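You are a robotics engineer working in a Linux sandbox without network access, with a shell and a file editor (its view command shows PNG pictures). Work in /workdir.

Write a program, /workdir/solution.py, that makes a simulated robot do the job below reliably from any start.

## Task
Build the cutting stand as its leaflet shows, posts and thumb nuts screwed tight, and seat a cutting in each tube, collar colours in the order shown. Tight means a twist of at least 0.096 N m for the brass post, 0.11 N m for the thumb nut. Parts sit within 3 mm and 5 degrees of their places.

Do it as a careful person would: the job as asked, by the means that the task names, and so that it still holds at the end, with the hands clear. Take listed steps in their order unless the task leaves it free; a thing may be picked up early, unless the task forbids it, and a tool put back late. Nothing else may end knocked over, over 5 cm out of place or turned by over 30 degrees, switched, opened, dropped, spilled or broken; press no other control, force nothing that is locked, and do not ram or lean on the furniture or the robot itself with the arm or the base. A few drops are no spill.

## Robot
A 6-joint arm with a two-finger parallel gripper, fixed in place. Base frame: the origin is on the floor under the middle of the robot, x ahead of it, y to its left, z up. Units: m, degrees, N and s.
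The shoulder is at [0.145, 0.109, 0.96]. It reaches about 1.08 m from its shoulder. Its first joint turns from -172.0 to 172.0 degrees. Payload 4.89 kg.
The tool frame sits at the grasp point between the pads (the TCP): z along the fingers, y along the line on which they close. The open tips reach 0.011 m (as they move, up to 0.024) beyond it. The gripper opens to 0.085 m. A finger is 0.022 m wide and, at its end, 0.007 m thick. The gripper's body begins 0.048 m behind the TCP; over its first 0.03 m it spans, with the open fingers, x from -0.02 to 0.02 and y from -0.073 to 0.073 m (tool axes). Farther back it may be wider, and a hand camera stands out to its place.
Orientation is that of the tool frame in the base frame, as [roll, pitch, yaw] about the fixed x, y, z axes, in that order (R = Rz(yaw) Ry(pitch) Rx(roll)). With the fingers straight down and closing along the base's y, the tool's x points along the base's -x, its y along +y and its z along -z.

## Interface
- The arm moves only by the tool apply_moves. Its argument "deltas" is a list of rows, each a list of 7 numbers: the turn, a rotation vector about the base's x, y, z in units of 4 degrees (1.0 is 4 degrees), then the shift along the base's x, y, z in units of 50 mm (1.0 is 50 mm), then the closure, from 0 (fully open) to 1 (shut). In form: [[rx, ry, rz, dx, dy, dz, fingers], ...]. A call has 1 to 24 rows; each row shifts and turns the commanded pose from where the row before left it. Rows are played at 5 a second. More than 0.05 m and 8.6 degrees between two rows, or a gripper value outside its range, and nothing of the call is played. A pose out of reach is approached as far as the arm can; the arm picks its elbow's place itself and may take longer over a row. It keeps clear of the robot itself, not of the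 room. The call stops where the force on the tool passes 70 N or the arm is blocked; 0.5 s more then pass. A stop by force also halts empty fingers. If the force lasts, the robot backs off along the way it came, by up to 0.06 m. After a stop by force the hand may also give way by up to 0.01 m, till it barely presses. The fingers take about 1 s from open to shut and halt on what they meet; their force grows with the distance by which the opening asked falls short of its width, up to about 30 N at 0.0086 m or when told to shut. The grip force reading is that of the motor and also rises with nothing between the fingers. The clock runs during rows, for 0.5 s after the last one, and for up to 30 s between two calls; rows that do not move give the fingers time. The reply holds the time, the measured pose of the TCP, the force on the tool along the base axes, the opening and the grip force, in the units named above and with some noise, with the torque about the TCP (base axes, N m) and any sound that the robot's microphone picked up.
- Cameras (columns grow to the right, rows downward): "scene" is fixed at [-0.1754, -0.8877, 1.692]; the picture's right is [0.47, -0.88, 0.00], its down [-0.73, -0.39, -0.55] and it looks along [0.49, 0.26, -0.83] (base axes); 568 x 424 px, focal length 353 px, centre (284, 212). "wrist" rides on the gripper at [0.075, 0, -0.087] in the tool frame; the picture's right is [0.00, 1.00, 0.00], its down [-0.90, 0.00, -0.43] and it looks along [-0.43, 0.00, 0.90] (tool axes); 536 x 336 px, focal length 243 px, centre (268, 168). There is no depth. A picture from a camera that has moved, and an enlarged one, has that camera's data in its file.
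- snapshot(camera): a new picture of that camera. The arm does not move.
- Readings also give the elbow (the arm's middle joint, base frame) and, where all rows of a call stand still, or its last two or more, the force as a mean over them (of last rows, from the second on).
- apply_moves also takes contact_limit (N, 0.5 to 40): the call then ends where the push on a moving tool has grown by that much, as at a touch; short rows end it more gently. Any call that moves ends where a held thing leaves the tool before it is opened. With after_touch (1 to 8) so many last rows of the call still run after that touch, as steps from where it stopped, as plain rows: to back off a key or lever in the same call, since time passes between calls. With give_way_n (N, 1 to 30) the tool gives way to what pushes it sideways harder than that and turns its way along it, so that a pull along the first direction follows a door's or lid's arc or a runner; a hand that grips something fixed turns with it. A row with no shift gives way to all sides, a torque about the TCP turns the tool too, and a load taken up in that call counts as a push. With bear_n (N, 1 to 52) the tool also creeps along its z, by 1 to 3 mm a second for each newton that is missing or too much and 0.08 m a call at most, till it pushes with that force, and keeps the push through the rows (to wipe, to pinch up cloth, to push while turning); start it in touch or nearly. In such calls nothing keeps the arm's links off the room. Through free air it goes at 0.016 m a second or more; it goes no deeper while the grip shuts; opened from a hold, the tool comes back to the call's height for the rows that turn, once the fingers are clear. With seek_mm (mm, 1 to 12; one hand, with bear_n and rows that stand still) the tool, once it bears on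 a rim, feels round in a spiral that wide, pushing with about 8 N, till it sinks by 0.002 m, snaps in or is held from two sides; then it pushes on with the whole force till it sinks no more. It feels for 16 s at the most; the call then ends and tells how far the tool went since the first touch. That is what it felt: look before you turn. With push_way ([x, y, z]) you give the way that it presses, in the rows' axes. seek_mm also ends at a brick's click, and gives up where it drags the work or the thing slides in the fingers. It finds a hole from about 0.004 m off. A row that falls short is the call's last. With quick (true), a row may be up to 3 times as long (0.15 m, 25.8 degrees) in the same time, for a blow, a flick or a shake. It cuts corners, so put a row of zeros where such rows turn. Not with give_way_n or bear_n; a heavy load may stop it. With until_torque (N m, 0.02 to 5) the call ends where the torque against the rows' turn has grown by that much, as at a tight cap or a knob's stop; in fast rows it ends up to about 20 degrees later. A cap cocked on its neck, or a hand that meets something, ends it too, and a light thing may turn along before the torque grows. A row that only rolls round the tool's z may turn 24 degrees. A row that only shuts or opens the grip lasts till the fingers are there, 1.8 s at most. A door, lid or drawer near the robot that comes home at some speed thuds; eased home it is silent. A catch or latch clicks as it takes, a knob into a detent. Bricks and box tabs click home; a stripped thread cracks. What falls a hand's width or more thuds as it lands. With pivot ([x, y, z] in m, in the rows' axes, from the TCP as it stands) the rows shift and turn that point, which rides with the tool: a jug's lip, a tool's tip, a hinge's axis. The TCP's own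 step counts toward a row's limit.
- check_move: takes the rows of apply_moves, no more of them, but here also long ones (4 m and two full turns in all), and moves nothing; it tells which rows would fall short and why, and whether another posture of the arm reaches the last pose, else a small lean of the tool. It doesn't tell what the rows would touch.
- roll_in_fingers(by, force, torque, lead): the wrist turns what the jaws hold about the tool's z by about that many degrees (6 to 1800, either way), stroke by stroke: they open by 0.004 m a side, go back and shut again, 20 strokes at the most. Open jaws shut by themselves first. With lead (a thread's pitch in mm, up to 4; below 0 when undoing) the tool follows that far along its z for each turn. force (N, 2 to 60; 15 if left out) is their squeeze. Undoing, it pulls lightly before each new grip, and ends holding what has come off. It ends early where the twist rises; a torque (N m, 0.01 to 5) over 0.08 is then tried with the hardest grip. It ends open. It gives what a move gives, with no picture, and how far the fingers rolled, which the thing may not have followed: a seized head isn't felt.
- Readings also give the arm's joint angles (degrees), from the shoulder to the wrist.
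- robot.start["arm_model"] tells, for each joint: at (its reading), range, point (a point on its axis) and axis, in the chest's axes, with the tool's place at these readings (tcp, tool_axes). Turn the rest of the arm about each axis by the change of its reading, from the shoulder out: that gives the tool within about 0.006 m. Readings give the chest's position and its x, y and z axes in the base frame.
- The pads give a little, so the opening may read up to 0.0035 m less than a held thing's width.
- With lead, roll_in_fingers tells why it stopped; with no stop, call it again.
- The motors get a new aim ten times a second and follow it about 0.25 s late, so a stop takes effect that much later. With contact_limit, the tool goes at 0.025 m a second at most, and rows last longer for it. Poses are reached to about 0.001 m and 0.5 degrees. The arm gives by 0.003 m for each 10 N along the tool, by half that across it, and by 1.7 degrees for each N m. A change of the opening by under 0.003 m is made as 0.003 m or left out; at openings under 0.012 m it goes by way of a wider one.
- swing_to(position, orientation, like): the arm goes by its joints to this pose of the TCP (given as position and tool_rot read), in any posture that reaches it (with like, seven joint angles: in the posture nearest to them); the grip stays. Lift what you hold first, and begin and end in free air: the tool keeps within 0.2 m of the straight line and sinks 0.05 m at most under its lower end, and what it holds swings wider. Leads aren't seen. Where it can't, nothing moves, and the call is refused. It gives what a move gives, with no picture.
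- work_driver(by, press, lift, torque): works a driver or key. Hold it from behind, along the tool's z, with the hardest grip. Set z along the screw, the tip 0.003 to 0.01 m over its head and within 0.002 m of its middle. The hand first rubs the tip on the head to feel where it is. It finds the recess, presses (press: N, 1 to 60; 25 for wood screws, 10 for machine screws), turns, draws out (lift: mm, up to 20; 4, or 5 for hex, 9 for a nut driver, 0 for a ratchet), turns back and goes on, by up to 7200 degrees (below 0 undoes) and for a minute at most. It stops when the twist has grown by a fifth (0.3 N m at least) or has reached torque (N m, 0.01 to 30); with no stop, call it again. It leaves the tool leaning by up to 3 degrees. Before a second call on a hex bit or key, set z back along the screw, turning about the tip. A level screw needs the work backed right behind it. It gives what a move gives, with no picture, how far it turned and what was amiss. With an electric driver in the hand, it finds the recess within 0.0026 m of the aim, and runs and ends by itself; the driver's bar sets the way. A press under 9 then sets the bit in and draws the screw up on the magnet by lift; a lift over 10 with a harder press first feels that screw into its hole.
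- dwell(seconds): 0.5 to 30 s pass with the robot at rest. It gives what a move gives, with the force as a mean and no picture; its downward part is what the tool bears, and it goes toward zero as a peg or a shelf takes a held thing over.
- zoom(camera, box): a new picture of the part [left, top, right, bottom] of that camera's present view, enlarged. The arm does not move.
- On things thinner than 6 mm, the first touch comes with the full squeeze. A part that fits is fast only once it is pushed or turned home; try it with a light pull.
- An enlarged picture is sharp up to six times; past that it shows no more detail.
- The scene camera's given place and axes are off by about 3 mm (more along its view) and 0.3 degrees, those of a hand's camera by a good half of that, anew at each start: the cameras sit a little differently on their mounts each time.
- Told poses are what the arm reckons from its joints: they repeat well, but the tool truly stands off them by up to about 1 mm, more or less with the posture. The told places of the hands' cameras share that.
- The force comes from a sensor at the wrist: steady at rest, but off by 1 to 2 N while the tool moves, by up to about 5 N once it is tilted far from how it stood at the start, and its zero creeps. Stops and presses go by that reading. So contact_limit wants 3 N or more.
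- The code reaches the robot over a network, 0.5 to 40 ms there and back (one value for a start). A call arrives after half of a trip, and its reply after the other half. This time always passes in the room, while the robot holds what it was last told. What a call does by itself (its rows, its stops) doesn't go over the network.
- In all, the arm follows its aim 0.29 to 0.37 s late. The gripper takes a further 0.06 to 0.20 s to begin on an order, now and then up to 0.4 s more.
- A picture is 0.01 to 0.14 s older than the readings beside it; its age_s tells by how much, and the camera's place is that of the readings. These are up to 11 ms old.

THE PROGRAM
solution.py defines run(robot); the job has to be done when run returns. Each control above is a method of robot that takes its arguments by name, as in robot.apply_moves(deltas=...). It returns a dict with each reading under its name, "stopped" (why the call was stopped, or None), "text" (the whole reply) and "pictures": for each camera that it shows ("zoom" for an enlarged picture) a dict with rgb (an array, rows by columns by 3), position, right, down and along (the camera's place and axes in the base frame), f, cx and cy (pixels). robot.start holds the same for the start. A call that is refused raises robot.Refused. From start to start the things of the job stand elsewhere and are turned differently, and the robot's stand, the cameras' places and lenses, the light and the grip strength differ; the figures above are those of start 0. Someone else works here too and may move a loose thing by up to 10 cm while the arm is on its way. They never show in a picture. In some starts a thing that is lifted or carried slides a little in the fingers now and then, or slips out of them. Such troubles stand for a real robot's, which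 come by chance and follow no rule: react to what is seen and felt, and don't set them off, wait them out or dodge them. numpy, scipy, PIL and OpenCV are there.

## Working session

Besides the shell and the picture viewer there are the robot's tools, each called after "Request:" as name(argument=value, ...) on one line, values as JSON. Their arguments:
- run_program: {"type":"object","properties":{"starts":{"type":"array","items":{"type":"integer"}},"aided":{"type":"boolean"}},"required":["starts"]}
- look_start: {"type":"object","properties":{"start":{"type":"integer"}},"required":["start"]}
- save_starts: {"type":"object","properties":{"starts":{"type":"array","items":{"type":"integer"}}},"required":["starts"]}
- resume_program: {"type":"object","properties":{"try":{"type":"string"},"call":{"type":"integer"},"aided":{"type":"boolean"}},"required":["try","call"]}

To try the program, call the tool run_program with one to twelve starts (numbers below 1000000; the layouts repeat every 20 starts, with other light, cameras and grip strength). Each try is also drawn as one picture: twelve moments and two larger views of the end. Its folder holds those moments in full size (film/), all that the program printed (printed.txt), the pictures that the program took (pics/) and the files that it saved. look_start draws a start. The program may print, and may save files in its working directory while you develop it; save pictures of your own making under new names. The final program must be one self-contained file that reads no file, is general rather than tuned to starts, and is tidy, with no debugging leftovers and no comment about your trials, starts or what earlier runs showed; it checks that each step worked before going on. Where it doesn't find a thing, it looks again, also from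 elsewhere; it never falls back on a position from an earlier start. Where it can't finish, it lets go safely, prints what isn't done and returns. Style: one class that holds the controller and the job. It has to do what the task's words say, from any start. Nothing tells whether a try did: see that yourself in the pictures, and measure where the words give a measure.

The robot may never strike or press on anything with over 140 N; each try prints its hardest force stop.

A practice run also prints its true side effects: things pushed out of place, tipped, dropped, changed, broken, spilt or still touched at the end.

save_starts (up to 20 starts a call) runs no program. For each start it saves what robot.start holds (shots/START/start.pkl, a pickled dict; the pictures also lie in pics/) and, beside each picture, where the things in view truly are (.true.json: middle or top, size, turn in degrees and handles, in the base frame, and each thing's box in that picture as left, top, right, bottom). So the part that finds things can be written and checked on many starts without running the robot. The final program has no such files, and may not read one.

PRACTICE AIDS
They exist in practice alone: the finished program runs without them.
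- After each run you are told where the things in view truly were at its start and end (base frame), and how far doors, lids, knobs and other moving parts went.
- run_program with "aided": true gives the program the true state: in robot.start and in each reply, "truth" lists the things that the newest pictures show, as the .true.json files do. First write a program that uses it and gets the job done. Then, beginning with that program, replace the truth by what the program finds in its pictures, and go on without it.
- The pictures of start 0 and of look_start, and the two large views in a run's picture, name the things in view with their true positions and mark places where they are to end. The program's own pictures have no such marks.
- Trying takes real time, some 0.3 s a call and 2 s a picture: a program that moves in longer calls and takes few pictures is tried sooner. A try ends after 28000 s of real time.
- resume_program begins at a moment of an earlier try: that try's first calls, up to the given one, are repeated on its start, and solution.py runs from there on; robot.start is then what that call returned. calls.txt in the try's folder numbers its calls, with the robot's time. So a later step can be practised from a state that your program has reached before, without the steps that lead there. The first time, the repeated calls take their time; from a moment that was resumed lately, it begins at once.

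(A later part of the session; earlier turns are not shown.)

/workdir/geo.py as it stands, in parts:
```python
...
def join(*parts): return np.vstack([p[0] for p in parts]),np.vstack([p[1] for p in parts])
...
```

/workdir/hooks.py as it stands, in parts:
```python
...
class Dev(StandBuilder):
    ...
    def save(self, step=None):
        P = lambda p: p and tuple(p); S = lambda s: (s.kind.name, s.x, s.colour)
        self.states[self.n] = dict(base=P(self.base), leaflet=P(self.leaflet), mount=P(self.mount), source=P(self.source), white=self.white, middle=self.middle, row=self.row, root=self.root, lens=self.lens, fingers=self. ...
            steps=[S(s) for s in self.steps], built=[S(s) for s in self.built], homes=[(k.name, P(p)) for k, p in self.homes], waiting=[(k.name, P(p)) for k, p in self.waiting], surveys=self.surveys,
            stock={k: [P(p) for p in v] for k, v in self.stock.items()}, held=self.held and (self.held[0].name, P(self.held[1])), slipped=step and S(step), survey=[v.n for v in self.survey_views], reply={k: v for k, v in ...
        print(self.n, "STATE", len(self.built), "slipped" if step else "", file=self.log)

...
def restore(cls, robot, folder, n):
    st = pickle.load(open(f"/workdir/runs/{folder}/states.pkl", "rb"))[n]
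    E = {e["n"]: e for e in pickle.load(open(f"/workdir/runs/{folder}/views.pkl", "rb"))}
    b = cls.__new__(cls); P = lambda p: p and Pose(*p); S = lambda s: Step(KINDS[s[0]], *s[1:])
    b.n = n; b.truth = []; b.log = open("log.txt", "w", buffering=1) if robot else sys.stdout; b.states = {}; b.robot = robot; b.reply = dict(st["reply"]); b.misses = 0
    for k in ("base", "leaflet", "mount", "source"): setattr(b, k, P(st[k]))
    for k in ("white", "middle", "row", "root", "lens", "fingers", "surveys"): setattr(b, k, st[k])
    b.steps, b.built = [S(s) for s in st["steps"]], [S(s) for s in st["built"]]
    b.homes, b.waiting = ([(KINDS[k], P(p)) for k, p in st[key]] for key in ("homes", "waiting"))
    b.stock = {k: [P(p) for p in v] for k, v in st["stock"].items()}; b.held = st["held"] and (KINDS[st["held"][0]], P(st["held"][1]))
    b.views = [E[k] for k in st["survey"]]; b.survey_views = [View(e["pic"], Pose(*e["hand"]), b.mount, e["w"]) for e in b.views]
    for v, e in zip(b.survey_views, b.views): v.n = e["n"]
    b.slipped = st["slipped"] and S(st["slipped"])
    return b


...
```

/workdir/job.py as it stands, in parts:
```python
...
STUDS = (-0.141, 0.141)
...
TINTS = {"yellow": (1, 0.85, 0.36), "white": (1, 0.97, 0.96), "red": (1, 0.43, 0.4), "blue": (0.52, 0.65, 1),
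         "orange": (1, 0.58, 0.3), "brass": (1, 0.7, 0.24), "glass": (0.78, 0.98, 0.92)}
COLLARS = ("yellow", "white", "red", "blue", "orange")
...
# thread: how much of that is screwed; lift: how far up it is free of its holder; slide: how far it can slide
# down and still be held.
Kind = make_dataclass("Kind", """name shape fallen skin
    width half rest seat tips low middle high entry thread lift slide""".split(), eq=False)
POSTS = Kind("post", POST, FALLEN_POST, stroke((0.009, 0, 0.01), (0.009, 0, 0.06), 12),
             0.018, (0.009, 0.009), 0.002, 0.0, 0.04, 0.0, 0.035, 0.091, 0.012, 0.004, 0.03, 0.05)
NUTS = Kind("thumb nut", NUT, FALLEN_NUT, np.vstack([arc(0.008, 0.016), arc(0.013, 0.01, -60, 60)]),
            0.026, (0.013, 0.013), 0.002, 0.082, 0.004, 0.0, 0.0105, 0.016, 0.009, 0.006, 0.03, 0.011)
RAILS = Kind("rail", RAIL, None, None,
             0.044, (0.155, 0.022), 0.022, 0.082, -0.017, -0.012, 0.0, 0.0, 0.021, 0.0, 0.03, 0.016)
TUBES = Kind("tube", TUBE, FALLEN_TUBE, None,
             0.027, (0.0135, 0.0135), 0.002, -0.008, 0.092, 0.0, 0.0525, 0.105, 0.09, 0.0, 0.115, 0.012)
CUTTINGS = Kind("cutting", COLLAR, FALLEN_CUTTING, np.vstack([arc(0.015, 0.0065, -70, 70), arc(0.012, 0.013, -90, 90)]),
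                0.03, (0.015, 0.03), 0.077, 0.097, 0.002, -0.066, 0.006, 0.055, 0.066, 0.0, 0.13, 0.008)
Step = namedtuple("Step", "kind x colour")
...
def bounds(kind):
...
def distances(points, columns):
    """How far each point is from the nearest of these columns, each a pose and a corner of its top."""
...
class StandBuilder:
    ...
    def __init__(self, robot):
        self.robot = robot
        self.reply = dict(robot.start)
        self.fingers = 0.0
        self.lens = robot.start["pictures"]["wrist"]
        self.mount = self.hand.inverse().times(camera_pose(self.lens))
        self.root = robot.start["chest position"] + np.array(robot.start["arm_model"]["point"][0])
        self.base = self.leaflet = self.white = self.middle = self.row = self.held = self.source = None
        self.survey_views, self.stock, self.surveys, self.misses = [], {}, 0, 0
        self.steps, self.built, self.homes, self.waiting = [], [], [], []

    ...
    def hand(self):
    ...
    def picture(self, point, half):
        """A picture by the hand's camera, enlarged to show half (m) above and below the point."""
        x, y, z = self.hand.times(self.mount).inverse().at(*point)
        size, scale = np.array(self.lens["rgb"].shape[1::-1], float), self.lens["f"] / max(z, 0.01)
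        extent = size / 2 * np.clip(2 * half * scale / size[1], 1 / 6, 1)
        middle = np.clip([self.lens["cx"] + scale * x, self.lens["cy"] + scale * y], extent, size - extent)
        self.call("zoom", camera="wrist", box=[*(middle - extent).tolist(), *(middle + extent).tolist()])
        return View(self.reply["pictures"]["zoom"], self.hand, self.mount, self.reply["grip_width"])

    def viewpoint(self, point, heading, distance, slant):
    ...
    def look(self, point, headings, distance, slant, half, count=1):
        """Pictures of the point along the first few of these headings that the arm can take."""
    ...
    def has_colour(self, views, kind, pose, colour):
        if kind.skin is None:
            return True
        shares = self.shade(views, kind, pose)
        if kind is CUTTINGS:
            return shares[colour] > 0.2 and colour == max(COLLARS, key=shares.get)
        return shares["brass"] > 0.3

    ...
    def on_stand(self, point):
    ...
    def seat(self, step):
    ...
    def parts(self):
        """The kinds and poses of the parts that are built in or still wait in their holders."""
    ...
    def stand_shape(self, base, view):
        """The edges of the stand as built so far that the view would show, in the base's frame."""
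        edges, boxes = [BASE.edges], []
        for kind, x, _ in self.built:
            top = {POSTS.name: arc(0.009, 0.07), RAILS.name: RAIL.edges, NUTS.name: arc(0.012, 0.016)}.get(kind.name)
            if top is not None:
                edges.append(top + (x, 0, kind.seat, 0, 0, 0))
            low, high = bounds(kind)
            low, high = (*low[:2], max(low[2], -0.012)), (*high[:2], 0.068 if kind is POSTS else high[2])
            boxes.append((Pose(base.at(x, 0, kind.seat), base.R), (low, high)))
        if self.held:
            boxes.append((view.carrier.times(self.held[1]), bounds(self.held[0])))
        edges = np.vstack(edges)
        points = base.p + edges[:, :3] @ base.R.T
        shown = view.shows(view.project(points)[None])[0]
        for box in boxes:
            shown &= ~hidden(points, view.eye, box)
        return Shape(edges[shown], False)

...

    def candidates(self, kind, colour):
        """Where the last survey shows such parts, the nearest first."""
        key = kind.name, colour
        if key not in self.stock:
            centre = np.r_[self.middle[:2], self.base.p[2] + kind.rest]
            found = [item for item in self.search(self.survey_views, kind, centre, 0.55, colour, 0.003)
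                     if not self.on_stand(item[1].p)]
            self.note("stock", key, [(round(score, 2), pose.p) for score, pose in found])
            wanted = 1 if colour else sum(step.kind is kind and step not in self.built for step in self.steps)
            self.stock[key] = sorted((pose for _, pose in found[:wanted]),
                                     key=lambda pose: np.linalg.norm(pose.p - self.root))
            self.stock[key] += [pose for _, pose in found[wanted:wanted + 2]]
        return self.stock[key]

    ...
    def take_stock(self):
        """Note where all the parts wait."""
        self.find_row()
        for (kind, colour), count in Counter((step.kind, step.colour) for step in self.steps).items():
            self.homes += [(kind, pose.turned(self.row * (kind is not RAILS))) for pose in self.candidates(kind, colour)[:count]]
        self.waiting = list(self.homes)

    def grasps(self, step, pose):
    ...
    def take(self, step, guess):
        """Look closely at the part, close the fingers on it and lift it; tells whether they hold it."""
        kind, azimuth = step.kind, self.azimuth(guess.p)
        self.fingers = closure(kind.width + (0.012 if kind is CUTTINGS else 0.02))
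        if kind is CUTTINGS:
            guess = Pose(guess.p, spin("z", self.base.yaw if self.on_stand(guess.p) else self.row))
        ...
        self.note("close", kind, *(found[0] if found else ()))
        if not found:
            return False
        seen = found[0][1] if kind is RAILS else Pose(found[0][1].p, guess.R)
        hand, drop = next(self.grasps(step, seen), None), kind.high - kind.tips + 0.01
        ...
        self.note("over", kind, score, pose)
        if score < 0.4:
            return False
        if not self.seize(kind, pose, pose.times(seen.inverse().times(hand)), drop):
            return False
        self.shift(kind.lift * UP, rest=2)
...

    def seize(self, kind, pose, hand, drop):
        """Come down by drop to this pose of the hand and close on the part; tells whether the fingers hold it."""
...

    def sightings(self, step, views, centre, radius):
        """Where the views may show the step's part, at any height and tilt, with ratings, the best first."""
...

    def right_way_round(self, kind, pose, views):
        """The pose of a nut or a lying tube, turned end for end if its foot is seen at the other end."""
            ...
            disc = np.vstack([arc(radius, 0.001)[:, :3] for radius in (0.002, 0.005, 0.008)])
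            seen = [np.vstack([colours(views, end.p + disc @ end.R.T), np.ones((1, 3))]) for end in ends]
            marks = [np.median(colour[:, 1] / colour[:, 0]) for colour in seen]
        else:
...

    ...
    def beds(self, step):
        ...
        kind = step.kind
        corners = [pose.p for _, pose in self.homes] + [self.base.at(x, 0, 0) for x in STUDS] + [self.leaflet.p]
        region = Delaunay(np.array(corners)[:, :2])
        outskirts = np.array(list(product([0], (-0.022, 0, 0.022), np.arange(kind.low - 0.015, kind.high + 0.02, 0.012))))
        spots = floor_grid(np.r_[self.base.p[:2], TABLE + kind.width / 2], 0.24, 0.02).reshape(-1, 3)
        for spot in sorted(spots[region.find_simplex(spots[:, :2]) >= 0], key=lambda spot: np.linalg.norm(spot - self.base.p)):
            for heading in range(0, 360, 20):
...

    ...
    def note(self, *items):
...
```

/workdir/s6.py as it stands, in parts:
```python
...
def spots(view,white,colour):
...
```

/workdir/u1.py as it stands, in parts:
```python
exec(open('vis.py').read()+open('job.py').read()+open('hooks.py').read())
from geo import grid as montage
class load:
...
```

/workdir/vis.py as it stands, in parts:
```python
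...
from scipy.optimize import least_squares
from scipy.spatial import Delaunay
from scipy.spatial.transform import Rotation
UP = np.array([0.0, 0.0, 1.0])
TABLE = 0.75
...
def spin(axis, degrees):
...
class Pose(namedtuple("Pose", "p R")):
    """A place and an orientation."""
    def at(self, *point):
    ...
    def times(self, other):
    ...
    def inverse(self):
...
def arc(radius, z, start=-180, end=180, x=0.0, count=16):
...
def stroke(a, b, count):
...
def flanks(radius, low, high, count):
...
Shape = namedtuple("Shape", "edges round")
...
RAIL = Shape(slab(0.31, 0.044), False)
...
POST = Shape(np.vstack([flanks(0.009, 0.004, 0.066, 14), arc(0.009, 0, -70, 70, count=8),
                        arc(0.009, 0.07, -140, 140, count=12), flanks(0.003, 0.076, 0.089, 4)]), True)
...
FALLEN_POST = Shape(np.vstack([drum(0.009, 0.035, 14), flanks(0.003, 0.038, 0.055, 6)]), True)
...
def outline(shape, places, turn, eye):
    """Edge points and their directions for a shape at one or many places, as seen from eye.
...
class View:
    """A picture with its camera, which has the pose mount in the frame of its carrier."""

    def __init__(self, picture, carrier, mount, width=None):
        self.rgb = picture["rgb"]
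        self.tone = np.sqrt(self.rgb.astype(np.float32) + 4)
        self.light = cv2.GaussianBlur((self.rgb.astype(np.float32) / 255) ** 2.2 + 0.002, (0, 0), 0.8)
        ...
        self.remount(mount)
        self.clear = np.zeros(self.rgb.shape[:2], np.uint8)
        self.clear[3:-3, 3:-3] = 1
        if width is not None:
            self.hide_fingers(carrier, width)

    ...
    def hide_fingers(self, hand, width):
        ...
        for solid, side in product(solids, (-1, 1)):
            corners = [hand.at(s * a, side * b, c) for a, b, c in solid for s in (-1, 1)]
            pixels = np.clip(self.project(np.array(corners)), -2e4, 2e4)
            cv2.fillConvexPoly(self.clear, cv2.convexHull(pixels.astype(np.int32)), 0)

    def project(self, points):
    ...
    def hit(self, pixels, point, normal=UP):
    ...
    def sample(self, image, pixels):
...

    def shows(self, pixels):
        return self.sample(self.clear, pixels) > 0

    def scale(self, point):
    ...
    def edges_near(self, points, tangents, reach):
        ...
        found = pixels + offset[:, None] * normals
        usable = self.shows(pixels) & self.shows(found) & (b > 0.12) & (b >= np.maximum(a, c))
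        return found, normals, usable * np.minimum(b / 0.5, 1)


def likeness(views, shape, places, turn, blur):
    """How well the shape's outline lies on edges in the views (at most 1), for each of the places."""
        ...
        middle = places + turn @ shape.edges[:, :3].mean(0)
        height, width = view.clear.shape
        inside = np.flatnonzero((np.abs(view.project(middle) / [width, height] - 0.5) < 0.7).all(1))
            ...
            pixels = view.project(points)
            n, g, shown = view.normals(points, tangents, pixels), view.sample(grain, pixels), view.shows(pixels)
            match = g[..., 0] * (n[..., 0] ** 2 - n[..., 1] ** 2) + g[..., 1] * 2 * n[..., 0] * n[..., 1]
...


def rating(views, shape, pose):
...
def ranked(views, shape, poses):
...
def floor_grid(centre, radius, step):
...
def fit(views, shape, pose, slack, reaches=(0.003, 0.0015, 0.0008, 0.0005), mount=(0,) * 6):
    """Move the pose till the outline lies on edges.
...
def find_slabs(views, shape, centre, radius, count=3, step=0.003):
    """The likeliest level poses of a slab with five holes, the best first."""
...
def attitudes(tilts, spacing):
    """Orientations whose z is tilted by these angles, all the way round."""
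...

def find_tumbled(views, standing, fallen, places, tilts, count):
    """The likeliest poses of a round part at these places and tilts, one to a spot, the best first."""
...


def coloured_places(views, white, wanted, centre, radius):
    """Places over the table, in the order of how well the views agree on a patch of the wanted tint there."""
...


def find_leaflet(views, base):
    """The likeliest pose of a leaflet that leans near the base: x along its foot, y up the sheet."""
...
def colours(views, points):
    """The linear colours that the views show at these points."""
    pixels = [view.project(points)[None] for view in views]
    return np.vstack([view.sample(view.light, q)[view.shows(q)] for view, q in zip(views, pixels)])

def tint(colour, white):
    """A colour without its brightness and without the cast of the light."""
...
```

```bash
cd /workdir && python3 - <<'EOF'
s=open('vis.py').read()
old=s[s.index("def coloured_places"):s.index("def find_leaflet")]
new='''def patchiness(views, white, wanted, grid):
    """How well the views agree on a patch of the wanted tint at each of the grid's places."""
    patches = [np.zeros(grid.shape[:-1], np.float32)] * 2
    for view in views:
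        match = np.exp(-np.sum((tint(view.light, white) - wanted) ** 2, 2) / 0.12 ** 2)
        match = (match * np.minimum((view.light / white).max(2) / 0.5, 1) ** 2).astype(np.float32)
        scale = view.scale(view.hit(view.centre, TABLE * UP))
        patch = cv2.GaussianBlur(match, (0, 0), 0.004 * scale) - 0.7 * cv2.GaussianBlur(match, (0, 0), 0.02 * scale)
        patches.append(view.sample(patch * view.clear, view.project(grid)))
    third, second, first = np.sort(patches, 0)[-3:]
    return (np.sqrt(first * second) + 0.5 * third).ravel()


'''
s=s.replace(old,new)
open('vis.py','w').write(s)

s=open('job.py').read()
old=s[s.index("    def sightings("):s.index("    def right_way_round")]
new='''    def coloured_places(self, step, views, centre, radius):
        """The places around the centre where the views show the part's colour anew and no known part stands."""
        wanted = TINTS[step.colour or ("glass" if step.kind is TUBES else "brass")]
        grid = np.array([floor_grid(np.r_[centre[:2], TABLE + z], radius, 0.004) for z in np.arange(0.009, 0.135, 0.006)])
        now, before = (patchiness(pictures, self.white, wanted, grid) for pictures in (views, self.first_views))
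        best = np.argsort(-now)[:60000]
        places, homes = grid.reshape(-1, 3)[best], [(pose, (0.03, 0.03, kind.high + 0.01)) for kind, pose in self.homes]
        places = places[np.argsort(1.5 * before[best].clip(0) * (distances(places, homes) > 0) - now[best])]
        known = [(pose, (kind.width / 2, kind.width / 2, kind.high)) for kind, pose in self.parts() if kind is not RAILS]
        return places[distances(places, known) > 0.003][:1000 + int(8000 * radius)]

    def has_fallen(self, views, step, pose, score):
        """Whether this sighting lies on or over the table, has the part's colour and was not there at first."""
        kind, middle = step.kind, Pose(pose.at(0, 0, step.kind.middle), pose.R)
        before = rating(self.first_views, kind.fallen, middle) if pose.tilt > 1 else rating(self.first_views, kind.shape, pose)
        at_home = any(np.linalg.norm(pose.p - home.p) < 0.02 for other, home in self.homes if other is kind)
        lowest = min(pose.p[2], pose.at(0, 0, 2 * kind.middle)[2]) - kind.width / 2 * np.sin(np.radians(pose.tilt))
        return (lowest > TABLE - 0.005 and (at_home or before < score - 0.25)
                and self.has_colour(views, kind, pose, step.colour))

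    def sightings(self, step, views, centre, radius):
        """Where the views may show the step's part, at any height and tilt, with ratings, the best first."""
        kind = step.kind
        if kind is RAILS:
            guesses = [pose for z in (0.012, 0.03, 0.05, 0.075, 0.104)
                       for _, pose in find_slabs(views, RAIL, np.r_[centre[:2], TABLE + z], radius + 0.15, 1)]
            return ranked(views, RAIL, [fit(views, RAIL, guess, (0.005, 0.005, 0.01, 0.05, 0.1, 0.03),
                                            (0.012, 0.008, 0.005, 0.003, 0.0015, 0.0008)) for guess in guesses])
        places = self.coloured_places(step, views, centre, radius)
        if kind is POSTS:
            places = np.vstack([places, places[places[:, 2] > TABLE + 0.06] - kind.middle * UP])
        standing = Shape(kind.shape.edges - (0, 0, kind.middle, 0, 0, 0), True)
        found = find_tumbled(views, standing, kind.fallen, places, (0, 20, 45, 73, 90, 107, 135, 179), 2 + int(16 * radius))
        found = [(score, Pose(pose.at(0, 0, -kind.middle), pose.R)) for score, pose in found]
        return [(score, pose) for score, pose in found if self.has_fallen(views, step, pose, score)]

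'''
s=s.replace(old,new)
s=s.replace('POSTS = Kind("post", POST, FALLEN_POST, stroke((0.009, 0, 0.01), (0.009, 0, 0.06), 12),',
 'POSTS = Kind("post", POST, FALLEN_POST, np.vstack([stroke((0.009, 0, 0.01), (0.009, 0, 0.06), 12), arc(0.0065, 0.07, -120, 120, count=12)]),')
s=s.replace('return shares["brass"] > 0.3','return shares["brass"] > 0.25')
s=s.replace('"glass": (0.78, 0.98, 0.92)','"glass": (0.8, 0.98, 0.96)')
s=s.replace("self.survey_views, self.stock, self.surveys, self.misses = [], {}, 0, 0","self.first_views, self.survey_views, self.stock, self.surveys, self.misses = [], [], {}, 0, 0")
s=s.replace("""        self.waiting = list(self.homes)
""","""        self.waiting, self.first_views = list(self.homes), self.survey_views
""")
open('job.py','w').write(s)
s=open('hooks.py').read()
s=s.replace("survey=[v.n for v in self.survey_views],","survey=[v.n for v in self.survey_views], first=[v.n for v in self.first_views],")
s=s.replace("""    b.slipped =""","""    b.first_views = []
    for k in st.get("first", list(E)[:6]):
        e = E[k]; v = View(e["pic"], Pose(*e["hand"]), b.mount, e["w"]); v.n = k; b.first_views.append(v); b.views.append(e)
    b.slipped =""")
open('hooks.py','w').write(s)
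EOF
cat > u8.py <<'EOF'
exec(open('u1.py').read())
def show(b,step,vs,c,r,truth,tag):
    t0=time.time(); b.has_fallen0=b.has_fallen; rej=[]
    def hf(views,step,pose,score):
        ok=Dev.has_fallen(b,views,step,pose,score); k=step.kind; mid=Pose(pose.at(0,0,k.middle),pose.R)
        before=rating(b.first_views,k.fallen,mid) if pose.tilt>1 else rating(b.first_views,k.shape,pose)
        e=min([np.linalg.norm(mid.p-t) for t in truth]+[9])*1000
        if e<25 or score>.36: rej.append(f"{'+' if ok else '-'}{score:.2f}/{before:.2f} e{e:.0f} t{pose.tilt:.0f}"+('' if b.has_colour(views,k,pose,step.colour) else ' col'))
        return ok
    b.has_fallen=hf; b.sightings(step,vs,c,r); print(tag,step.kind.name,f'{time.time()-t0:.0f}s',' | '.join(rej),flush=True)
if __name__=='__main__':
  for f,n,T,sets in (('024_start83',76,(.224,-.638,.785),(((78,80,82,84),.25),((94,96,98,100,102,104),.55))),
                   ('024_start88',77,(.2,-.778,.785),(((94,96,98,100),.25),((102,104,106,108),.04),((126,128,130,132,134,136),.55))),
                   ('024_start96',54,(.385,-.473,.759),(((56,58,60,62),.25),((85,87,89,91,93,95),.55))),
                   ('024_start96',368,(.474,-.585,.764),(((370,372,374,376),.25),((393,395,397,399,401,403),.55)))):
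    b=restore(Dev,None,f,n);V=load(f)
    for ns,r in sets:
        c=b.middle if r>.5 else b.hand.p if r>.1 else np.array(T)
        print('  dist',np.linalg.norm((c-T)[:2]).round(2),[round(V[k].f) for k in ns]); show(b,b.slipped,[V[k] for k in ns],c,r,[np.array(T)],f)
EOF
python3 u8.py; grep -n "sighted\|STATE" runs/024_start96/log.txt | cut -c1-60 | head -30
```

```text
  dist 0.07 [284, 284, 284, 284]
024_start83 post 18s +0.74/0.01 e1 t0 | +0.73/0.01 e1 t0 | +0.40/0.12 e222 t136 | -0.38/0.26 e301 t85 col
  dist 0.12 [243, 243, 243, 243, 243, 243]
024_start83 post 44s +0.74/0.01 e1 t0 | -0.65/0.31 e442 t74 | +0.58/0.21 e392 t107 | +0.55/0.27 e430 t99 | -0.50/0.31 e377 t46 | -0.50/0.31 e375 t46 | +0.47/0.14 e363 t101 | -0.46/0.01 e25 t0 col | -0.39/0.14 e415 t68 col | -0.38/0.26 e320 t78 col
  dist 0.07 [283, 285, 284, 283]
024_start88 post 20s +0.73/-0.05 e1 t0 | -0.42/0.19 e227 t111 | -0.40/0.03 e230 t47 col | -0.39/0.22 e218 t132 | -0.39/0.28 e217 t75
  dist 0.0 [634, 635, 634, 636]
024_start88 post 10s +0.83/-0.04 e1 t0
  dist 0.3 [243, 243, 243, 243, 243, 243]
024_start88 post 38s +0.56/-0.05 e1 t0 | -0.56/0.49 e340 t98 | -0.54/0.54 e314 t106 | +0.47/0.21 e287 t102 | -0.46/0.21 e226 t89 col | -0.46/0.14 e238 t89 col | -0.44/0.33 e306 t106 | -0.44/0.51 e364 t79 | -0.43/0.01 e215 t85 col | -0.37/0.27 e190 t115
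  dist 0.09 [283, 285, 284, 284]
024_start96 post 17s -0.69/0.00 e34 t91 col | +0.55/0.25 e298 t96 | +0.52/0.25 e327 t86 | +0.50/0.09 e266 t48 | +0.47/0.05 e376 t45 | -0.40/0.14 e227 t71 col
  dist 0.09 [603, 603, 523, 523, 523, 522]
024_start96 post 30s -0.46/0.37 e512 t43 col | -0.43/0.43 e514 t47 col | -0.43/0.31 e349 t135 | -0.38/0.21 e365 t133 col | -0.37/0.22 e329 t92 col
  dist 0.07 [384, 708, 710, 662]
024_start96 tube 14s -0.46/0.02 e135 t21 | +0.43/0.11 e105 t110
  dist 0.12 [284, 284, 471, 472, 473, 472]
024_start96 tube 24s -0.68/0.48 e242 t0 | -0.41/0.41 e233 t0 | -0.37/0.05 e7 t100
16:33 STATE 0 
24:52 STATE 0 slipped
27:54 STATE 0 slipped
28:62 130.1 sighted [(0.55, array([ 0.257, -0.703,  0.782]),
47:140 STATE 1 
49:150 436.6 sighted [(0.61, array([ 0.385, -0.473,  0.759])
64:189 STATE 2 
75:211 STATE 3 
91:240 STATE 4 
108:274 STATE 5 
119:298 STATE 6 
129:324 STATE 7 
139:350 STATE 8 
146:366 STATE 8 slipped
149:368 STATE 8 slipped
155:395 1256.2 sighted [(0.55, array([ 0.642, -0.425,  0.799
166:428 STATE 9 
173:446 1354.7 sighted [(0.62, array([ 0.083, -1.108,  0.749
184:498 1480.7 sighted [(0.62, array([ 0.084, -1.124,  0.735
195:548 1618.3 sighted [(0.41, array([ 0.449, -0.713,  0.835
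```

```bash
cd /workdir && cat > u9.py <<'EOF'
exec(open('u8.py').read().split("if __name__")[0])
from PIL import Image
V=load('024_start96')
for n in [k for k in V.ns if 53<k<112 or 366<k<440]:
    e=V.E[n]; name='post' if n<200 else 'glass'
    print(n,round(e['pic']['f']),[(t['centre'],t['tilt']) for t in e['truth'] if name in t['name'] and t['tilt']>10],end=' ; ')
montage([V[n].rgb for n in (56,58,60,62,387,389,391,393)],4,'view/a.png')
i=Image.open('view/a.png');i.resize((1600,int(1600*i.size[1]/i.size[0]))).save('view/a.png')
EOF
python3 u9.py | fold -w 4000 | head -3
```

```text
54 477 [([0.342, -0.485, 0.759], 90)] ; 56 283 [([0.342, -0.485, 0.759], 90)] ; 58 285 [([0.342, -0.485, 0.759], 90)] ; 60 284 [([0.342, -0.485, 0.759], 90)] ; 62 284 [([0.342, -0.485, 0.759], 90)] ; 64 657 [([0.342, -0.485, 0.759], 90)] ; 66 656 [([0.342, -0.485, 0.759], 90)] ; 68 656 [([0.342, -0.485, 0.759], 90)] ; 70 658 [([0.342, -0.485, 0.759], 90)] ; 72 516 [([0.342, -0.485, 0.759], 90)] ; 74 512 [([0.342, -0.485, 0.759], 90)] ; 76 514 [([0.342, -0.485, 0.759], 90)] ; 78 515 [([0.342, -0.485, 0.759], 90)] ; 81 605 [([0.342, -0.485, 0.759], 90)] ; 83 604 [([0.342, -0.485, 0.759], 90)] ; 85 603 [([0.342, -0.485, 0.759], 90)] ; 87 603 [([0.342, -0.485, 0.759], 90)] ; 89 523 [([0.342, -0.485, 0.759], 90)] ; 91 523 [([0.342, -0.485, 0.759], 90)] ; 93 523 [([0.342, -0.485, 0.759], 90)] ; 95 522 [([0.342, -0.485, 0.759], 90)] ; 97 243 [([0.342, -0.485, 0.759], 90)] ; 99 243 [([0.342, -0.485, 0.759], 90)] ; 101 243 [([0.342, -0.485, 0.759], 90)] ; 103 243 [([0.342, -0.485, 0.759], 90)] ; 105 243 [([0.342, -0.485, 0.759], 90)] ; 107 243 [([0.342, -0.485, 0.759], 90)] ; 109 652 [([0.342, -0.485, 0.759], 90)] ; 111 595 [([0.342, -0.485, 0.759], 90)] ; 368 542 [([0.474, -0.585, 0.764], 90)] ;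 370 384 [([0.474, -0.585, 0.764], 90)] ; 372 708 [([0.474, -0.585, 0.764], 90)] ; 374 710 [([0.474, -0.585, 0.764], 90)] ; 376 662 [([0.474, -0.585, 0.764], 90)] ; 378 663 [([0.474, -0.585, 0.764], 90)] ; 380 708 [([0.474, -0.585, 0.764], 90)] ; 382 709 [([0.474, -0.585, 0.764], 90)] ; 384 660 [([0.474, -0.585, 0.764], 90)] ; 387 663 [([0.474, -0.585, 0.764], 90)] ; 389 284 [([0.474, -0.585, 0.764], 90)] ; 391 284 [([0.474, -0.585, 0.764], 90)] ; 393 284 [([0.474, -0.585, 0.764], 90)] ; 395 284 [([0.474, -0.585, 0.764], 90)] ; 397 471 [([0.474, -0.585, 0.764], 90)] ; 399 472 [([0.474, -0.585, 0.764], 90)] ; 401 473 [([0.474, -0.585, 0.764], 90)] ; 403 472 [([0.474, -0.585, 0.764], 90)] ; 405 635 [([0.474, -0.585, 0.764], 90)] ; 407 614 [([0.474, -0.585, 0.764], 90)] ; 417 542 [([0.474, -0.585, 0.764], 90)] ; 419 462 [([0.474, -0.585, 0.764], 90)] ; 420 542 [([0.474, -0.585, 0.764], 90)] ; 422 542 [([0.474, -0.585, 0.764], 90)] ; 428 627 [([0.474, -0.585, 0.764], 90)] ; 430 629 [([0.474, -0.585, 0.764], 90)] ; 432 243 [([0.474, -0.585, 0.764], 90)] ; 434 243 [([0.474, -0.585, 0.764], 90)] ; 436 243 [([0.474, -0.585, 0.764], 90)] ; 438 243 [([0.474, -0.585, 0.764], 90)] ; 
```

View /workdir/view/a.png

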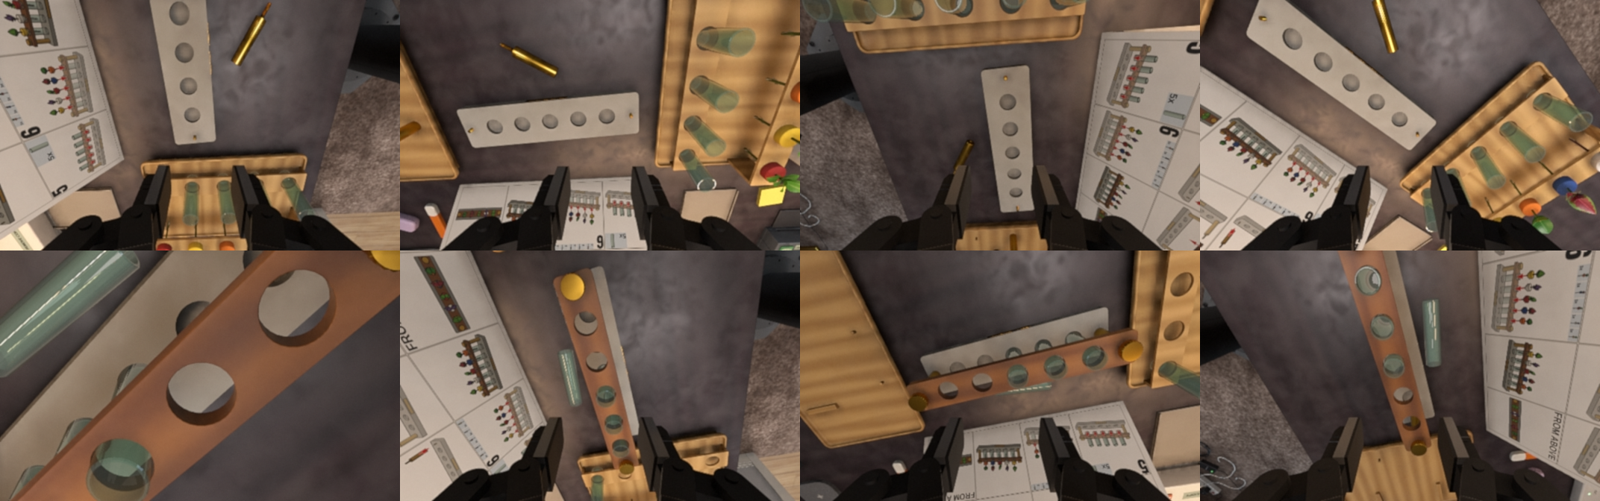

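```bash
cd /workdir && python3 - <<'EOF'
s=open('vis.py').read()
def rep(a,b,n=1):
    global s
    assert s.count(a)>=1,a
    s=s.replace(a,b)
rep('''        self.clear = np.zeros(self.rgb.shape[:2], np.uint8)
        self.clear[3:-3, 3:-3] = 1
''','''        self.depth = np.zeros(self.rgb.shape[:2], np.float32)
        self.depth[3:-3, 3:-3] = 9
''')
rep('''    """A picture with its camera, which has the pose mount in the frame of its carrier."""
''','''    """A picture with its camera, which has the pose mount in the frame of its carrier.

    depth tells for each pixel how far below the camera a point can be seen there.
    """
''')
rep('''            corners = [hand.at(s * a, side * b, c) for a, b, c in solid for s in (-1, 1)]
            pixels = np.clip(self.project(np.array(corners)), -2e4, 2e4)
            cv2.fillConvexPoly(self.clear, cv2.convexHull(pixels.astype(np.int32)), 0)
''','''            self.hide([hand.at(s * a, side * b, c) for a, b, c in solid for s in (-1, 1)], 0)

    def hide(self, corners, depth):
        pixels = np.clip(self.project(np.array(corners)), -2e4, 2e4).astype(np.int32)
        self.depth = np.minimum(self.depth, cv2.fillConvexPoly(self.depth.copy(), cv2.convexHull(pixels), depth))
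''')
rep('''    def shows(self, pixels):
        return self.sample(self.clear, pixels) > 0
''','''    def shows(self, points, pixels):
        return self.sample(self.depth, pixels) > np.abs(self.eye[2] - points[..., 2])
''')
rep("self.shows(pixels) & self.shows(found)","self.shows(points, pixels) & self.shows(points, found)")
rep("height, width = view.clear.shape","height, width = view.depth.shape")
rep("view.sample(grain, pixels), view.shows(pixels)","view.sample(grain, pixels), view.shows(points, pixels)")
rep('''        patches.append(view.sample(patch * view.clear, view.project(grid)))
''','''        pixels = view.project(grid)
        patches.append(view.sample(patch, pixels) * view.shows(grid, pixels))
''')
rep("[view.shows(q)]","[view.shows(points, q)]")
open('vis.py','w').write(s)
s=open('job.py').read()
rep("view.shows(view.project(points)[None])[0]","view.shows(points, view.project(points))")
rep('''        return View(self.reply["pictures"]["zoom"], self.hand, self.mount, self.reply["grip_width"])
''','''        view = View(self.reply["pictures"]["zoom"], self.hand, self.mount, self.reply["grip_width"])
        self.hide_under_rail(view)
        return view

    def hide_under_rail(self, view):
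        for rail in (self.seat(step) for step in self.built if step.kind is RAILS):
            view.hide([rail.at(*corner) for corner in product(*zip(*bounds(RAILS)))], view.eye[2] - rail.p[2] + 0.013)
''')
open('job.py','w').write(s)
EOF
cat > u9.py <<'EOF'
exec(open('u8.py').read().split("if __name__")[0])
V=load('024_start96');b=restore(Dev,None,'024_start96',54)
vs=[V[n] for n in (56,58,60,62)]
s,p=ranked(vs,FALLEN_POST,[fit(vs,FALLEN_POST,Pose(np.array([.342,-.485,.759])+.01*spin('z',a)[:,0]*-1,spin('z',a)@spin('y',90)),(.003,.003,.003,.1,.1,0),(.005,.003,.0015,.0008)) for a in range(0,360,15)])[0]
p=Pose(p.at(0,0,-.035),p.R)
for name,skin in (('front',stroke((0.009, 0, 0.01), (0.009, 0, 0.06), 12)),('side',np.vstack([stroke((0.0075, y, 0.01), (0.0075, y, 0.06), 6) for y in (-.005,.005)]))):
  for v in vs:
    T=tint(colours([v],outline(Shape(skin,True),*p,v.eye)[0]),b.white)
    if len(T): print(name,round(s,2),np.percentile(T,[20,50,80],0).round(2).tolist())
v=vs[1]; print('wood',tint(v.light[100:200:25,10],b.white).round(2).tolist(), tint(v.light[100:200:25,385],b.white).round(2).tolist())
EOF
python3 u9.py
```

```text
front 0.69 [[1.0, 0.92, 0.47], [1.0, 0.97, 0.56], [1.0, 0.99, 0.65]]
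front 0.69 [[1.0, 0.85, 0.4], [1.0, 0.89, 0.44], [1.0, 0.98, 0.59]]
front 0.69 [[1.0, 0.81, 0.35], [1.0, 0.81, 0.36], [1.0, 0.82, 0.37]]
front 0.69 [[0.95, 0.96, 0.59], [0.99, 1.0, 0.65], [1.0, 1.0, 0.72]]
side 0.69 [[1.0, 0.75, 0.31], [1.0, 0.79, 0.35], [1.0, 0.88, 0.39]]
side 0.69 [[1.0, 0.77, 0.3], [1.0, 0.78, 0.32], [1.0, 0.79, 0.35]]
side 0.69 [[1.0, 0.77, 0.39], [1.0, 0.78, 0.4], [1.0, 0.79, 0.42]]
side 0.69 [[1.0, 0.75, 0.29], [1.0, 0.79, 0.31], [1.0, 0.81, 0.33]]
wood [[1.0, 0.8100000023841858, 0.5600000023841858], [1.0, 0.8199999928474426, 0.5600000023841858], [1.0, 0.8299999833106995, 0.5799999833106995], [1.0, 0.6899999976158142, 0.2199999988079071]] [[1.0, 0.8399999737739563, 0.6299999952316284], [1.0, 0.8399999737739563, 0.6100000143051147], [1.0, 0.8399999737739563, 0.6200000047683716], [1.0, 0.8399999737739563, 0.6100000143051147]]
```

```bash
cd /workdir && python3 - <<'EOF'
s=open('job.py').read()
def rep(a,b):
    global s
    assert s.count(a)>=1,a
    s=s.replace(a,b)
rep('np.vstack([stroke((0.009, 0, 0.01), (0.009, 0, 0.06), 12), arc(0.0065, 0.07, -120, 120, count=12)]),','np.vstack([flanks(0.005, 0.01, 0.06, 6) + (0.0075, 0, 0, 0, 0, 0), arc(0.0065, 0.07, -120, 120, count=12)]),')
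rep('"brass": (1, 0.7, 0.24)','"brass": (1, 0.73, 0.27)')
open('job.py','w').write(s)
EOF
cat > u9.py <<'EOF'
exec(open('u8.py').read().split("if __name__")[0])
import sys
for f,n,T in (('024_start83',76,(.224,-.638,.785)),('024_start88',77,(.2,-.778,.785)),('024_start96',54,(.342,-.485,.759)),('024_start96',368,(.474,-.585,.764))):
    b=restore(Dev,None,f,n);V=load(f)
    b.waiting=[w for w in b.waiting]
    if n==368: b.waiting.append((TUBES,Pose(np.array([.642,-.424,.774]),np.eye(3))))
    later=[k for k in V.ns if k>n]
    local=[k for k in later if 280<V.E[k]['pic']['f']<290][:4]; wide=[k for k in later if V.E[k]['pic']['f']<244][:6]
    for ns,r in ((local,.25),(wide,.55)):
        vs=[V[k] for k in ns]
        for v in vs: b.hide_under_rail(v)
        show(b,b.slipped,vs,b.middle if r>.5 else b.hand.p,r,[np.array(T)],f)
EOF
python3 u9.py
```

```text
024_start83 post 15s +0.74/0.01 e1 t0 | +0.41/0.13 e220 t136 | -0.38/0.26 e301 t85 col | -0.37/0.19 e260 t90 col
024_start83 post 40s +0.74/0.01 e1 t0 | -0.65/0.31 e442 t74 | +0.59/0.17 e393 t107 | -0.58/0.39 e432 t96 | -0.50/0.31 e377 t46 | -0.49/0.31 e376 t46 | +0.46/0.14 e363 t101 | -0.46/0.01 e25 t0 | +0.46/0.14 e363 t101 | -0.39/0.27 e318 t77
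024_start88 post 18s +0.73/-0.05 e1 t0 | -0.46/0.27 e230 t105 | -0.46/0.29 e233 t96 | -0.40/0.27 e216 t75 col | -0.39/0.25 e210 t111 col
024_start88 post 36s +0.56/-0.05 e1 t0 | -0.55/0.48 e339 t98 | -0.54/0.54 e314 t106 | +0.47/0.21 e287 t102 | -0.46/0.14 e238 t90 col | -0.46/0.21 e225 t89 col | -0.44/0.51 e364 t79 | -0.44/0.33 e306 t106 | -0.40/0.27 e191 t125 col | -0.39/0.19 e342 t70
024_start96 post 15s +0.69/0.00 e11 t91 | +0.55/0.25 e268 t96 | +0.51/0.80 e245 t0 | +0.48/0.05 e419 t45 | -0.48/0.25 e366 t86 col | -0.39/0.21 e210 t108 col
024_start96 post 42s -0.65/0.43 e454 t92 | +0.58/-0.01 e10 t88 | -0.51/0.41 e473 t98 | +0.49/0.06 e418 t113 | -0.45/0.03 e15 t39 col | -0.45/0.03 e38 t133 col | -0.42/0.03 e16 t111 col | -0.40/0.29 e644 t107 col | -0.38/0.22 e593 t77 col | -0.37/0.34 e407 t0 col
024_start96 tube 13s -0.51/0.04 e10 t104 | +0.47/0.05 e137 t136 | +0.42/0.16 e20 t75 | +0.42/0.10 e119 t131 | -0.36/0.18 e29 t45
024_start96 tube 27s -0.61/0.65 e610 t70 | +0.60/0.05 e92 t0 | -0.59/0.60 e603 t72 | +0.51/0.11 e4 t89 | -0.48/0.06 e33 t17 | +0.45/0.13 e65 t135 | -0.44/0.27 e629 t135 | +0.42/0.09 e32 t90 | -0.41/0.27 e516 t107 | -0.38/0.37 e574 t71
```

```bash
cd /workdir && for f in 024_start96 024_start83 022_start100 022_start102 022_start109 022_start85; do grep -h "stock ('\(tube\|post\|thumb\)" runs/$f/log.txt | head -3 | sed -E 's/array\(//g; s/\]\)/]/g; s/  +/ /g; s/(\.[0-9]{3})[0-9]/\1/g; s/, 0\.77[0-9]* ?\]/]/g' | cut -c1-260; done
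```

```text
33 59.7 stock ('post', None) [(0.82, [ 0.253, -0.707]), (0.74, [ 0.190, -0.643])]
33 59.7 stock ('thumb nut', None) [(0.81, [ 0.118, -0.651]), (0.73, [ 0.182 , -0.715])]
33 59.7 stock ('tube', None) [(0.61, [ 0.554, -0.336]), (0.58, [ 0.510, -0.292]), (0.57, [ 0.598 , -0.380]), (0.55, [ 0.466, -0.249]), (0.45, [ 0.514, -1.037]), (0.45, [ 0.642, -0.423]), (0.43, [ 0.478, -0.206])]
30 50.3 stock ('post', None) [(0.72, [ 0.148, -0.813]), (0.62, [ 0.084, -0.749])]
30 50.3 stock ('thumb nut', None) [(0.73, [ 0.013, -0.757]), (0.6, [ 0.076, -0.821 ])]
30 50.3 stock ('tube', None) [(0.65, [ 0.402, -0.375]), (0.6, [ 0.447, -0.417]), (0.57, [ 0.541 , -0.500]), (0.57, [ 0.355, -0.334]), (0.56, [ 0.494, -0.459])]
34 65.5 stock ('post', None) [(0.72, [ 0.140, -0.816]), (0.72, [ 0.204, -0.880])]
118 399.1 stock ('thumb nut', None) [(0.66, [ 0.069, -0.825]), (0.57, [ 0.133, -0.888])]
175 786.9 stock ('tube', None) [(0.57, [ 0.571, -0.543]), (0.57, [ 0.439, -0.412]), (0.52, [ 0.615, -0.586]), (0.51, [ 0.483, -0.455]), (0.51, [ 0.721, -0.767]), (0.47, [ 0.527, -0.499])]
34 66.2 stock ('post', None) [(0.79, [ 0.185, -0.849]), (0.74, [ 0.121, -0.786 ])]
111 377.2 stock ('thumb nut', None) [(0.77, [ 0.049, -0.793]), (0.68, [ 0.113, -0.856])]
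170 758.9 stock ('tube', None) [(0.59, [ 0.419, -0.430]), (0.56, [ 0.373, -0.389 ]), (0.54, [ 0.466, -0.472]), (0.5, [ 0.512, -0.513]), (0.45, [ 0.558, -0.554]), (0.41, [ 0.667, -0.857]), (0.4, [ 0.676, -0.723])]
34 64.9 stock ('post', None) [(0.73, [ 0.226, -0.748]), (0.71, [ 0.289, -0.811])]
122 428.7 stock ('thumb nut', None) [(0.77, [ 0.154, -0.756]), (0.71, [ 0.217, -0.819])]
185 827.9 stock ('tube', None) [(0.63, [ 0.512, -0.340]), (0.57, [ 0.555, -0.384]), (0.53, [ 0.641, -0.473]), (0.52, [ 0.598, -0.429])]
30 58.7 stock ('post', None) [(0.8, [ 0.049, -0.785]), (0.73, [ 0.113, -0.848])]
110 375.9 stock ('thumb nut', None) [(0.61, [-0.021, -0.793]), (0.51, [ 0.042, -0.856])]
173 776.0 stock ('tube', None) [(0.61, [ 0.354, -0.414]), (0.54, [ 0.448 , -0.497]), (0.51, [ 0.308, -0.372]), (0.51, [ 0.400, -0.455]), (0.51, [ 0.690, -0.787]), (0.48, [ 0.493, -0.538]), (0.47, [ 0.657, -0.752]), (0.4, [ 0.375, -0.479 ])]
```

```bash
cd /workdir && python3 - <<'EOF'
s=open('vis.py').read()
def rep(a,b):
    global s
    assert s.count(a)>=1,a
    s=s.replace(a,b)
old=s[s.index("def find_tumbled"):s.index("def patchiness")]
rep(old,'''def over_table(shape, places, turn):
    """Whether the round shape would be on or over the table at these places."""
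    heights = shape.edges[:, 2] * turn[2, 2] - np.hypot(*shape.edges[:, :2].T) * np.hypot(*turn[:2, 2])
    return places[..., 2] + heights.min() > TABLE - 0.005


def find_tumbled(views, standing, fallen, places, tilts, count):
    """The likeliest poses of a round part at these places and tilts, one to a spot, the best first."""
    turns = attitudes(tilts, 15)
    shapes = [fallen if turn[2, 2] < 1 else standing for turn in turns]
    scores = np.zeros((len(turns), len(places)))
    for row, shape, turn in zip(scores, shapes, turns):
        possible = over_table(shape, places, turn)
        row[possible] = likeness(views, shape, places[possible], turn, 0.002)
    found = []
    for _ in range(count):
        if scores.max(initial=0) < 0.1:
            break
        spot = np.linalg.norm(places - places[scores.max(0).argmax()], axis=1) < 0.022
        near, fits = scores * spot, []
        for _ in range(4):
            k, i = np.unravel_index(near.argmax(), near.shape)
            near[[turn[:, 2] @ turns[k][:, 2] > 0.85 for turn in turns]] = -1
            tilt = 0.1 * (shapes[k] is fallen)
            pose = fit(views, shapes[k], Pose(places[i], turns[k]), (0.003, 0.003, 0.003, tilt, tilt, 0),
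                       (0.005, 0.003, 0.0015, 0.0008, 0.0005))
            fits.append((rating(views, shapes[k], pose) * over_table(shapes[k], *pose), pose))
        found.append(max(fits, key=lambda item: item[0]))
        scores[:, spot] = 0
    return sorted(found, key=lambda item: -item[0])


''')
open('vis.py','w').write(s)

s=open('job.py').read()
rep('''# down and still be held.
Kind = make_dataclass("Kind", """name shape fallen skin
    width half rest seat tips low middle high entry thread lift slide""".split(), eq=False)''',
'''# down and still be held. sure: the least rating of its outline in a close look.
Kind = make_dataclass("Kind", """name shape fallen skin
    width half rest seat tips low middle high entry thread lift slide sure""".split(), eq=False)''')
rep("0.012, 0.004, 0.03, 0.05)","0.012, 0.004, 0.03, 0.05, 0.6)")
rep("0.009, 0.006, 0.03, 0.011)","0.009, 0.006, 0.03, 0.011, 0.5)")
rep("0.021, 0.0, 0.03, 0.016)","0.021, 0.0, 0.03, 0.016, 0.6)")
rep("0.09, 0.0, 0.115, 0.012)","0.09, 0.0, 0.115, 0.012, 0.57)")
rep("0.066, 0.0, 0.13, 0.008)","0.066, 0.0, 0.13, 0.008, 0.4)")
rep('''        if not found:
            return False
        seen =''','''        if not found or found[0][0] < kind.sure:
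            return False
        seen =''')
rep('''        if score < 0.4:
            return False
        if not self.seize(kind, pose, pose.times(seen.inverse().times(hand)), drop):
''','''        if score < kind.sure - 0.08 or not self.seize(kind, pose, pose.times(seen.inverse().times(hand)), drop):
''')
rep('''                     if not self.on_stand(item[1].p)]
            self.note("stock"''','''                     if not self.on_stand(item[1].p)]
            found.sort(key=lambda item: not self.amid_things(item[1].p))
            self.note("stock"''')
rep('''    def candidates(self, kind, colour):''','''    def amid_things(self, points, margin=0.1):
        """Whether the points lie between the stand, the leaflet's foot and where the parts wait, or near by."""
        corners = [self.base.at(x, 0, 0) for x in STUDS] + [self.leaflet.p] + [pose.p for _, pose in self.homes]
        faces = ConvexHull(np.array(corners)[:, :2]).equations
        return (points[..., :2] @ faces[:, :2].T + faces[:, 2]).max(-1) < margin

    def candidates(self, kind, colour):''')
rep('''        for (kind, colour), count in Counter((step.kind, step.colour) for step in self.steps).items():
''','''        for (kind, colour), count in Counter((step.kind, step.colour) for step in self.steps[::-1]).items():
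''')
rep('''            found.sort(key=lambda item: not self.amid_things(item[1].p))
''','''            if kind is TUBES:
                found.sort(key=lambda item: not self.amid_things(item[1].p))
''')
rep('''        corners = [pose.p for _, pose in self.homes] + [self.base.at(x, 0, 0) for x in STUDS] + [self.leaflet.p]
        region = Delaunay(np.array(corners)[:, :2])
''','')
rep("spots[region.find_simplex(spots[:, :2]) >= 0]","spots[self.amid_things(spots, 0.02)]")
rep('''        return places[distances(places, known) > 0.003][:1000 + int(8000 * radius)]
''','''        sheet = (places - self.leaflet.p) @ self.leaflet.R
        free = (distances(places, known) > 0.003) & ((np.abs(sheet[:, 0]) > 0.21) | (sheet[:, 2] > 0.006))
        return places[free & self.amid_things(places, 0.25)][:1000 + int(8000 * radius)]
''')
rep('''        """Whether this sighting lies on or over the table, has the part's colour and was not there at first."""''',
'''        """Whether this sighting has the part's colour and was not there at first."""''')
rep('''        lowest = min(pose.p[2], pose.at(0, 0, 2 * kind.middle)[2]) - kind.width / 2 * np.sin(np.radians(pose.tilt))
        return (lowest > TABLE - 0.005 and (at_home or before < score - 0.25)
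                and self.has_colour(views, kind, pose, step.colour))
''','''        return (at_home or before < score - 0.25) and self.has_colour(views, kind, pose, step.colour)
''')
rep("marks = [np.median(colour[:, 1] / colour[:, 0]) for colour in seen]","marks = [np.mean(tint(colour, self.white) @ (-1, 1, 0)) for colour in seen]")
rep("np.vstack([colours(views, end.p + disc @ end.R.T), np.ones((1, 3))])","np.vstack([colours(views, end.p + disc @ end.R.T), self.white])")
open('job.py','w').write(s)
s=open('vis.py').read()
rep("from scipy.spatial import Delaunay","from scipy.spatial import ConvexHull")
open('vis.py','w').write(s)
EOF
python3 u9.py
```

```text
024_start83 post 17s +0.74/0.01 e1 t0 | -0.38/0.26 e301 t85 col | -0.37/0.19 e260 t90 col
024_start83 post 43s +0.74/0.01 e1 t0 | +0.59/0.17 e393 t107 | +0.57/0.25 e429 t99 | +0.55/0.25 e428 t99 | -0.49/0.31 e376 t46 | -0.49/0.31 e376 t46 | +0.46/0.14 e363 t101 | +0.46/0.14 e363 t101 | +0.38/0.07 e185 t18 | -0.38/0.27 e320 t77
024_start88 post 21s +0.73/-0.05 e1 t0 | -0.46/0.27 e230 t105 | -0.40/0.27 e216 t75 col | -0.39/0.25 e210 t111 col
024_start88 post 37s +0.56/-0.05 e1 t0 | -0.52/0.43 e342 t92 | -0.51/0.55 e313 t86 | +0.47/0.21 e287 t102 | -0.46/0.14 e238 t90 col | -0.46/0.21 e225 t89 col | -0.44/0.33 e306 t106 | -0.43/0.00 e215 t85 col | -0.38/0.26 e213 t100 col | -0.37/0.27 e190 t115 col
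024_start96 post 15s +0.69/0.00 e11 t91 | +0.55/0.25 e268 t96 | +0.51/0.80 e245 t0 | +0.48/0.05 e419 t45 | -0.48/0.25 e366 t86 col | -0.39/0.21 e210 t108 col
024_start96 post 38s -0.65/0.43 e454 t92 | +0.58/-0.01 e10 t88 | -0.51/0.41 e473 t98 | +0.49/0.06 e418 t113 | +0.45/0.17 e469 t54 | -0.45/0.03 e38 t133 col | -0.39/-0.01 e30 t43 col | -0.38/0.22 e593 t77 col | -0.37/0.34 e407 t0 col
024_start96 tube 11s +0.47/0.05 e137 t136 | +0.42/0.16 e20 t75 | +0.42/0.10 e119 t131 | -0.33/0.17 e18 t73
024_start96 tube 26s +0.60/0.05 e92 t0 | +0.51/0.11 e4 t89 | -0.46/0.35 e585 t105 | +0.45/0.13 e65 t135 | +0.42/0.10 e17 t74 | +0.42/0.09 e32 t90 | -0.41/0.27 e516 t107 | +0.39/0.05 e72 t0 | -0.37/0.34 e572 t108
```

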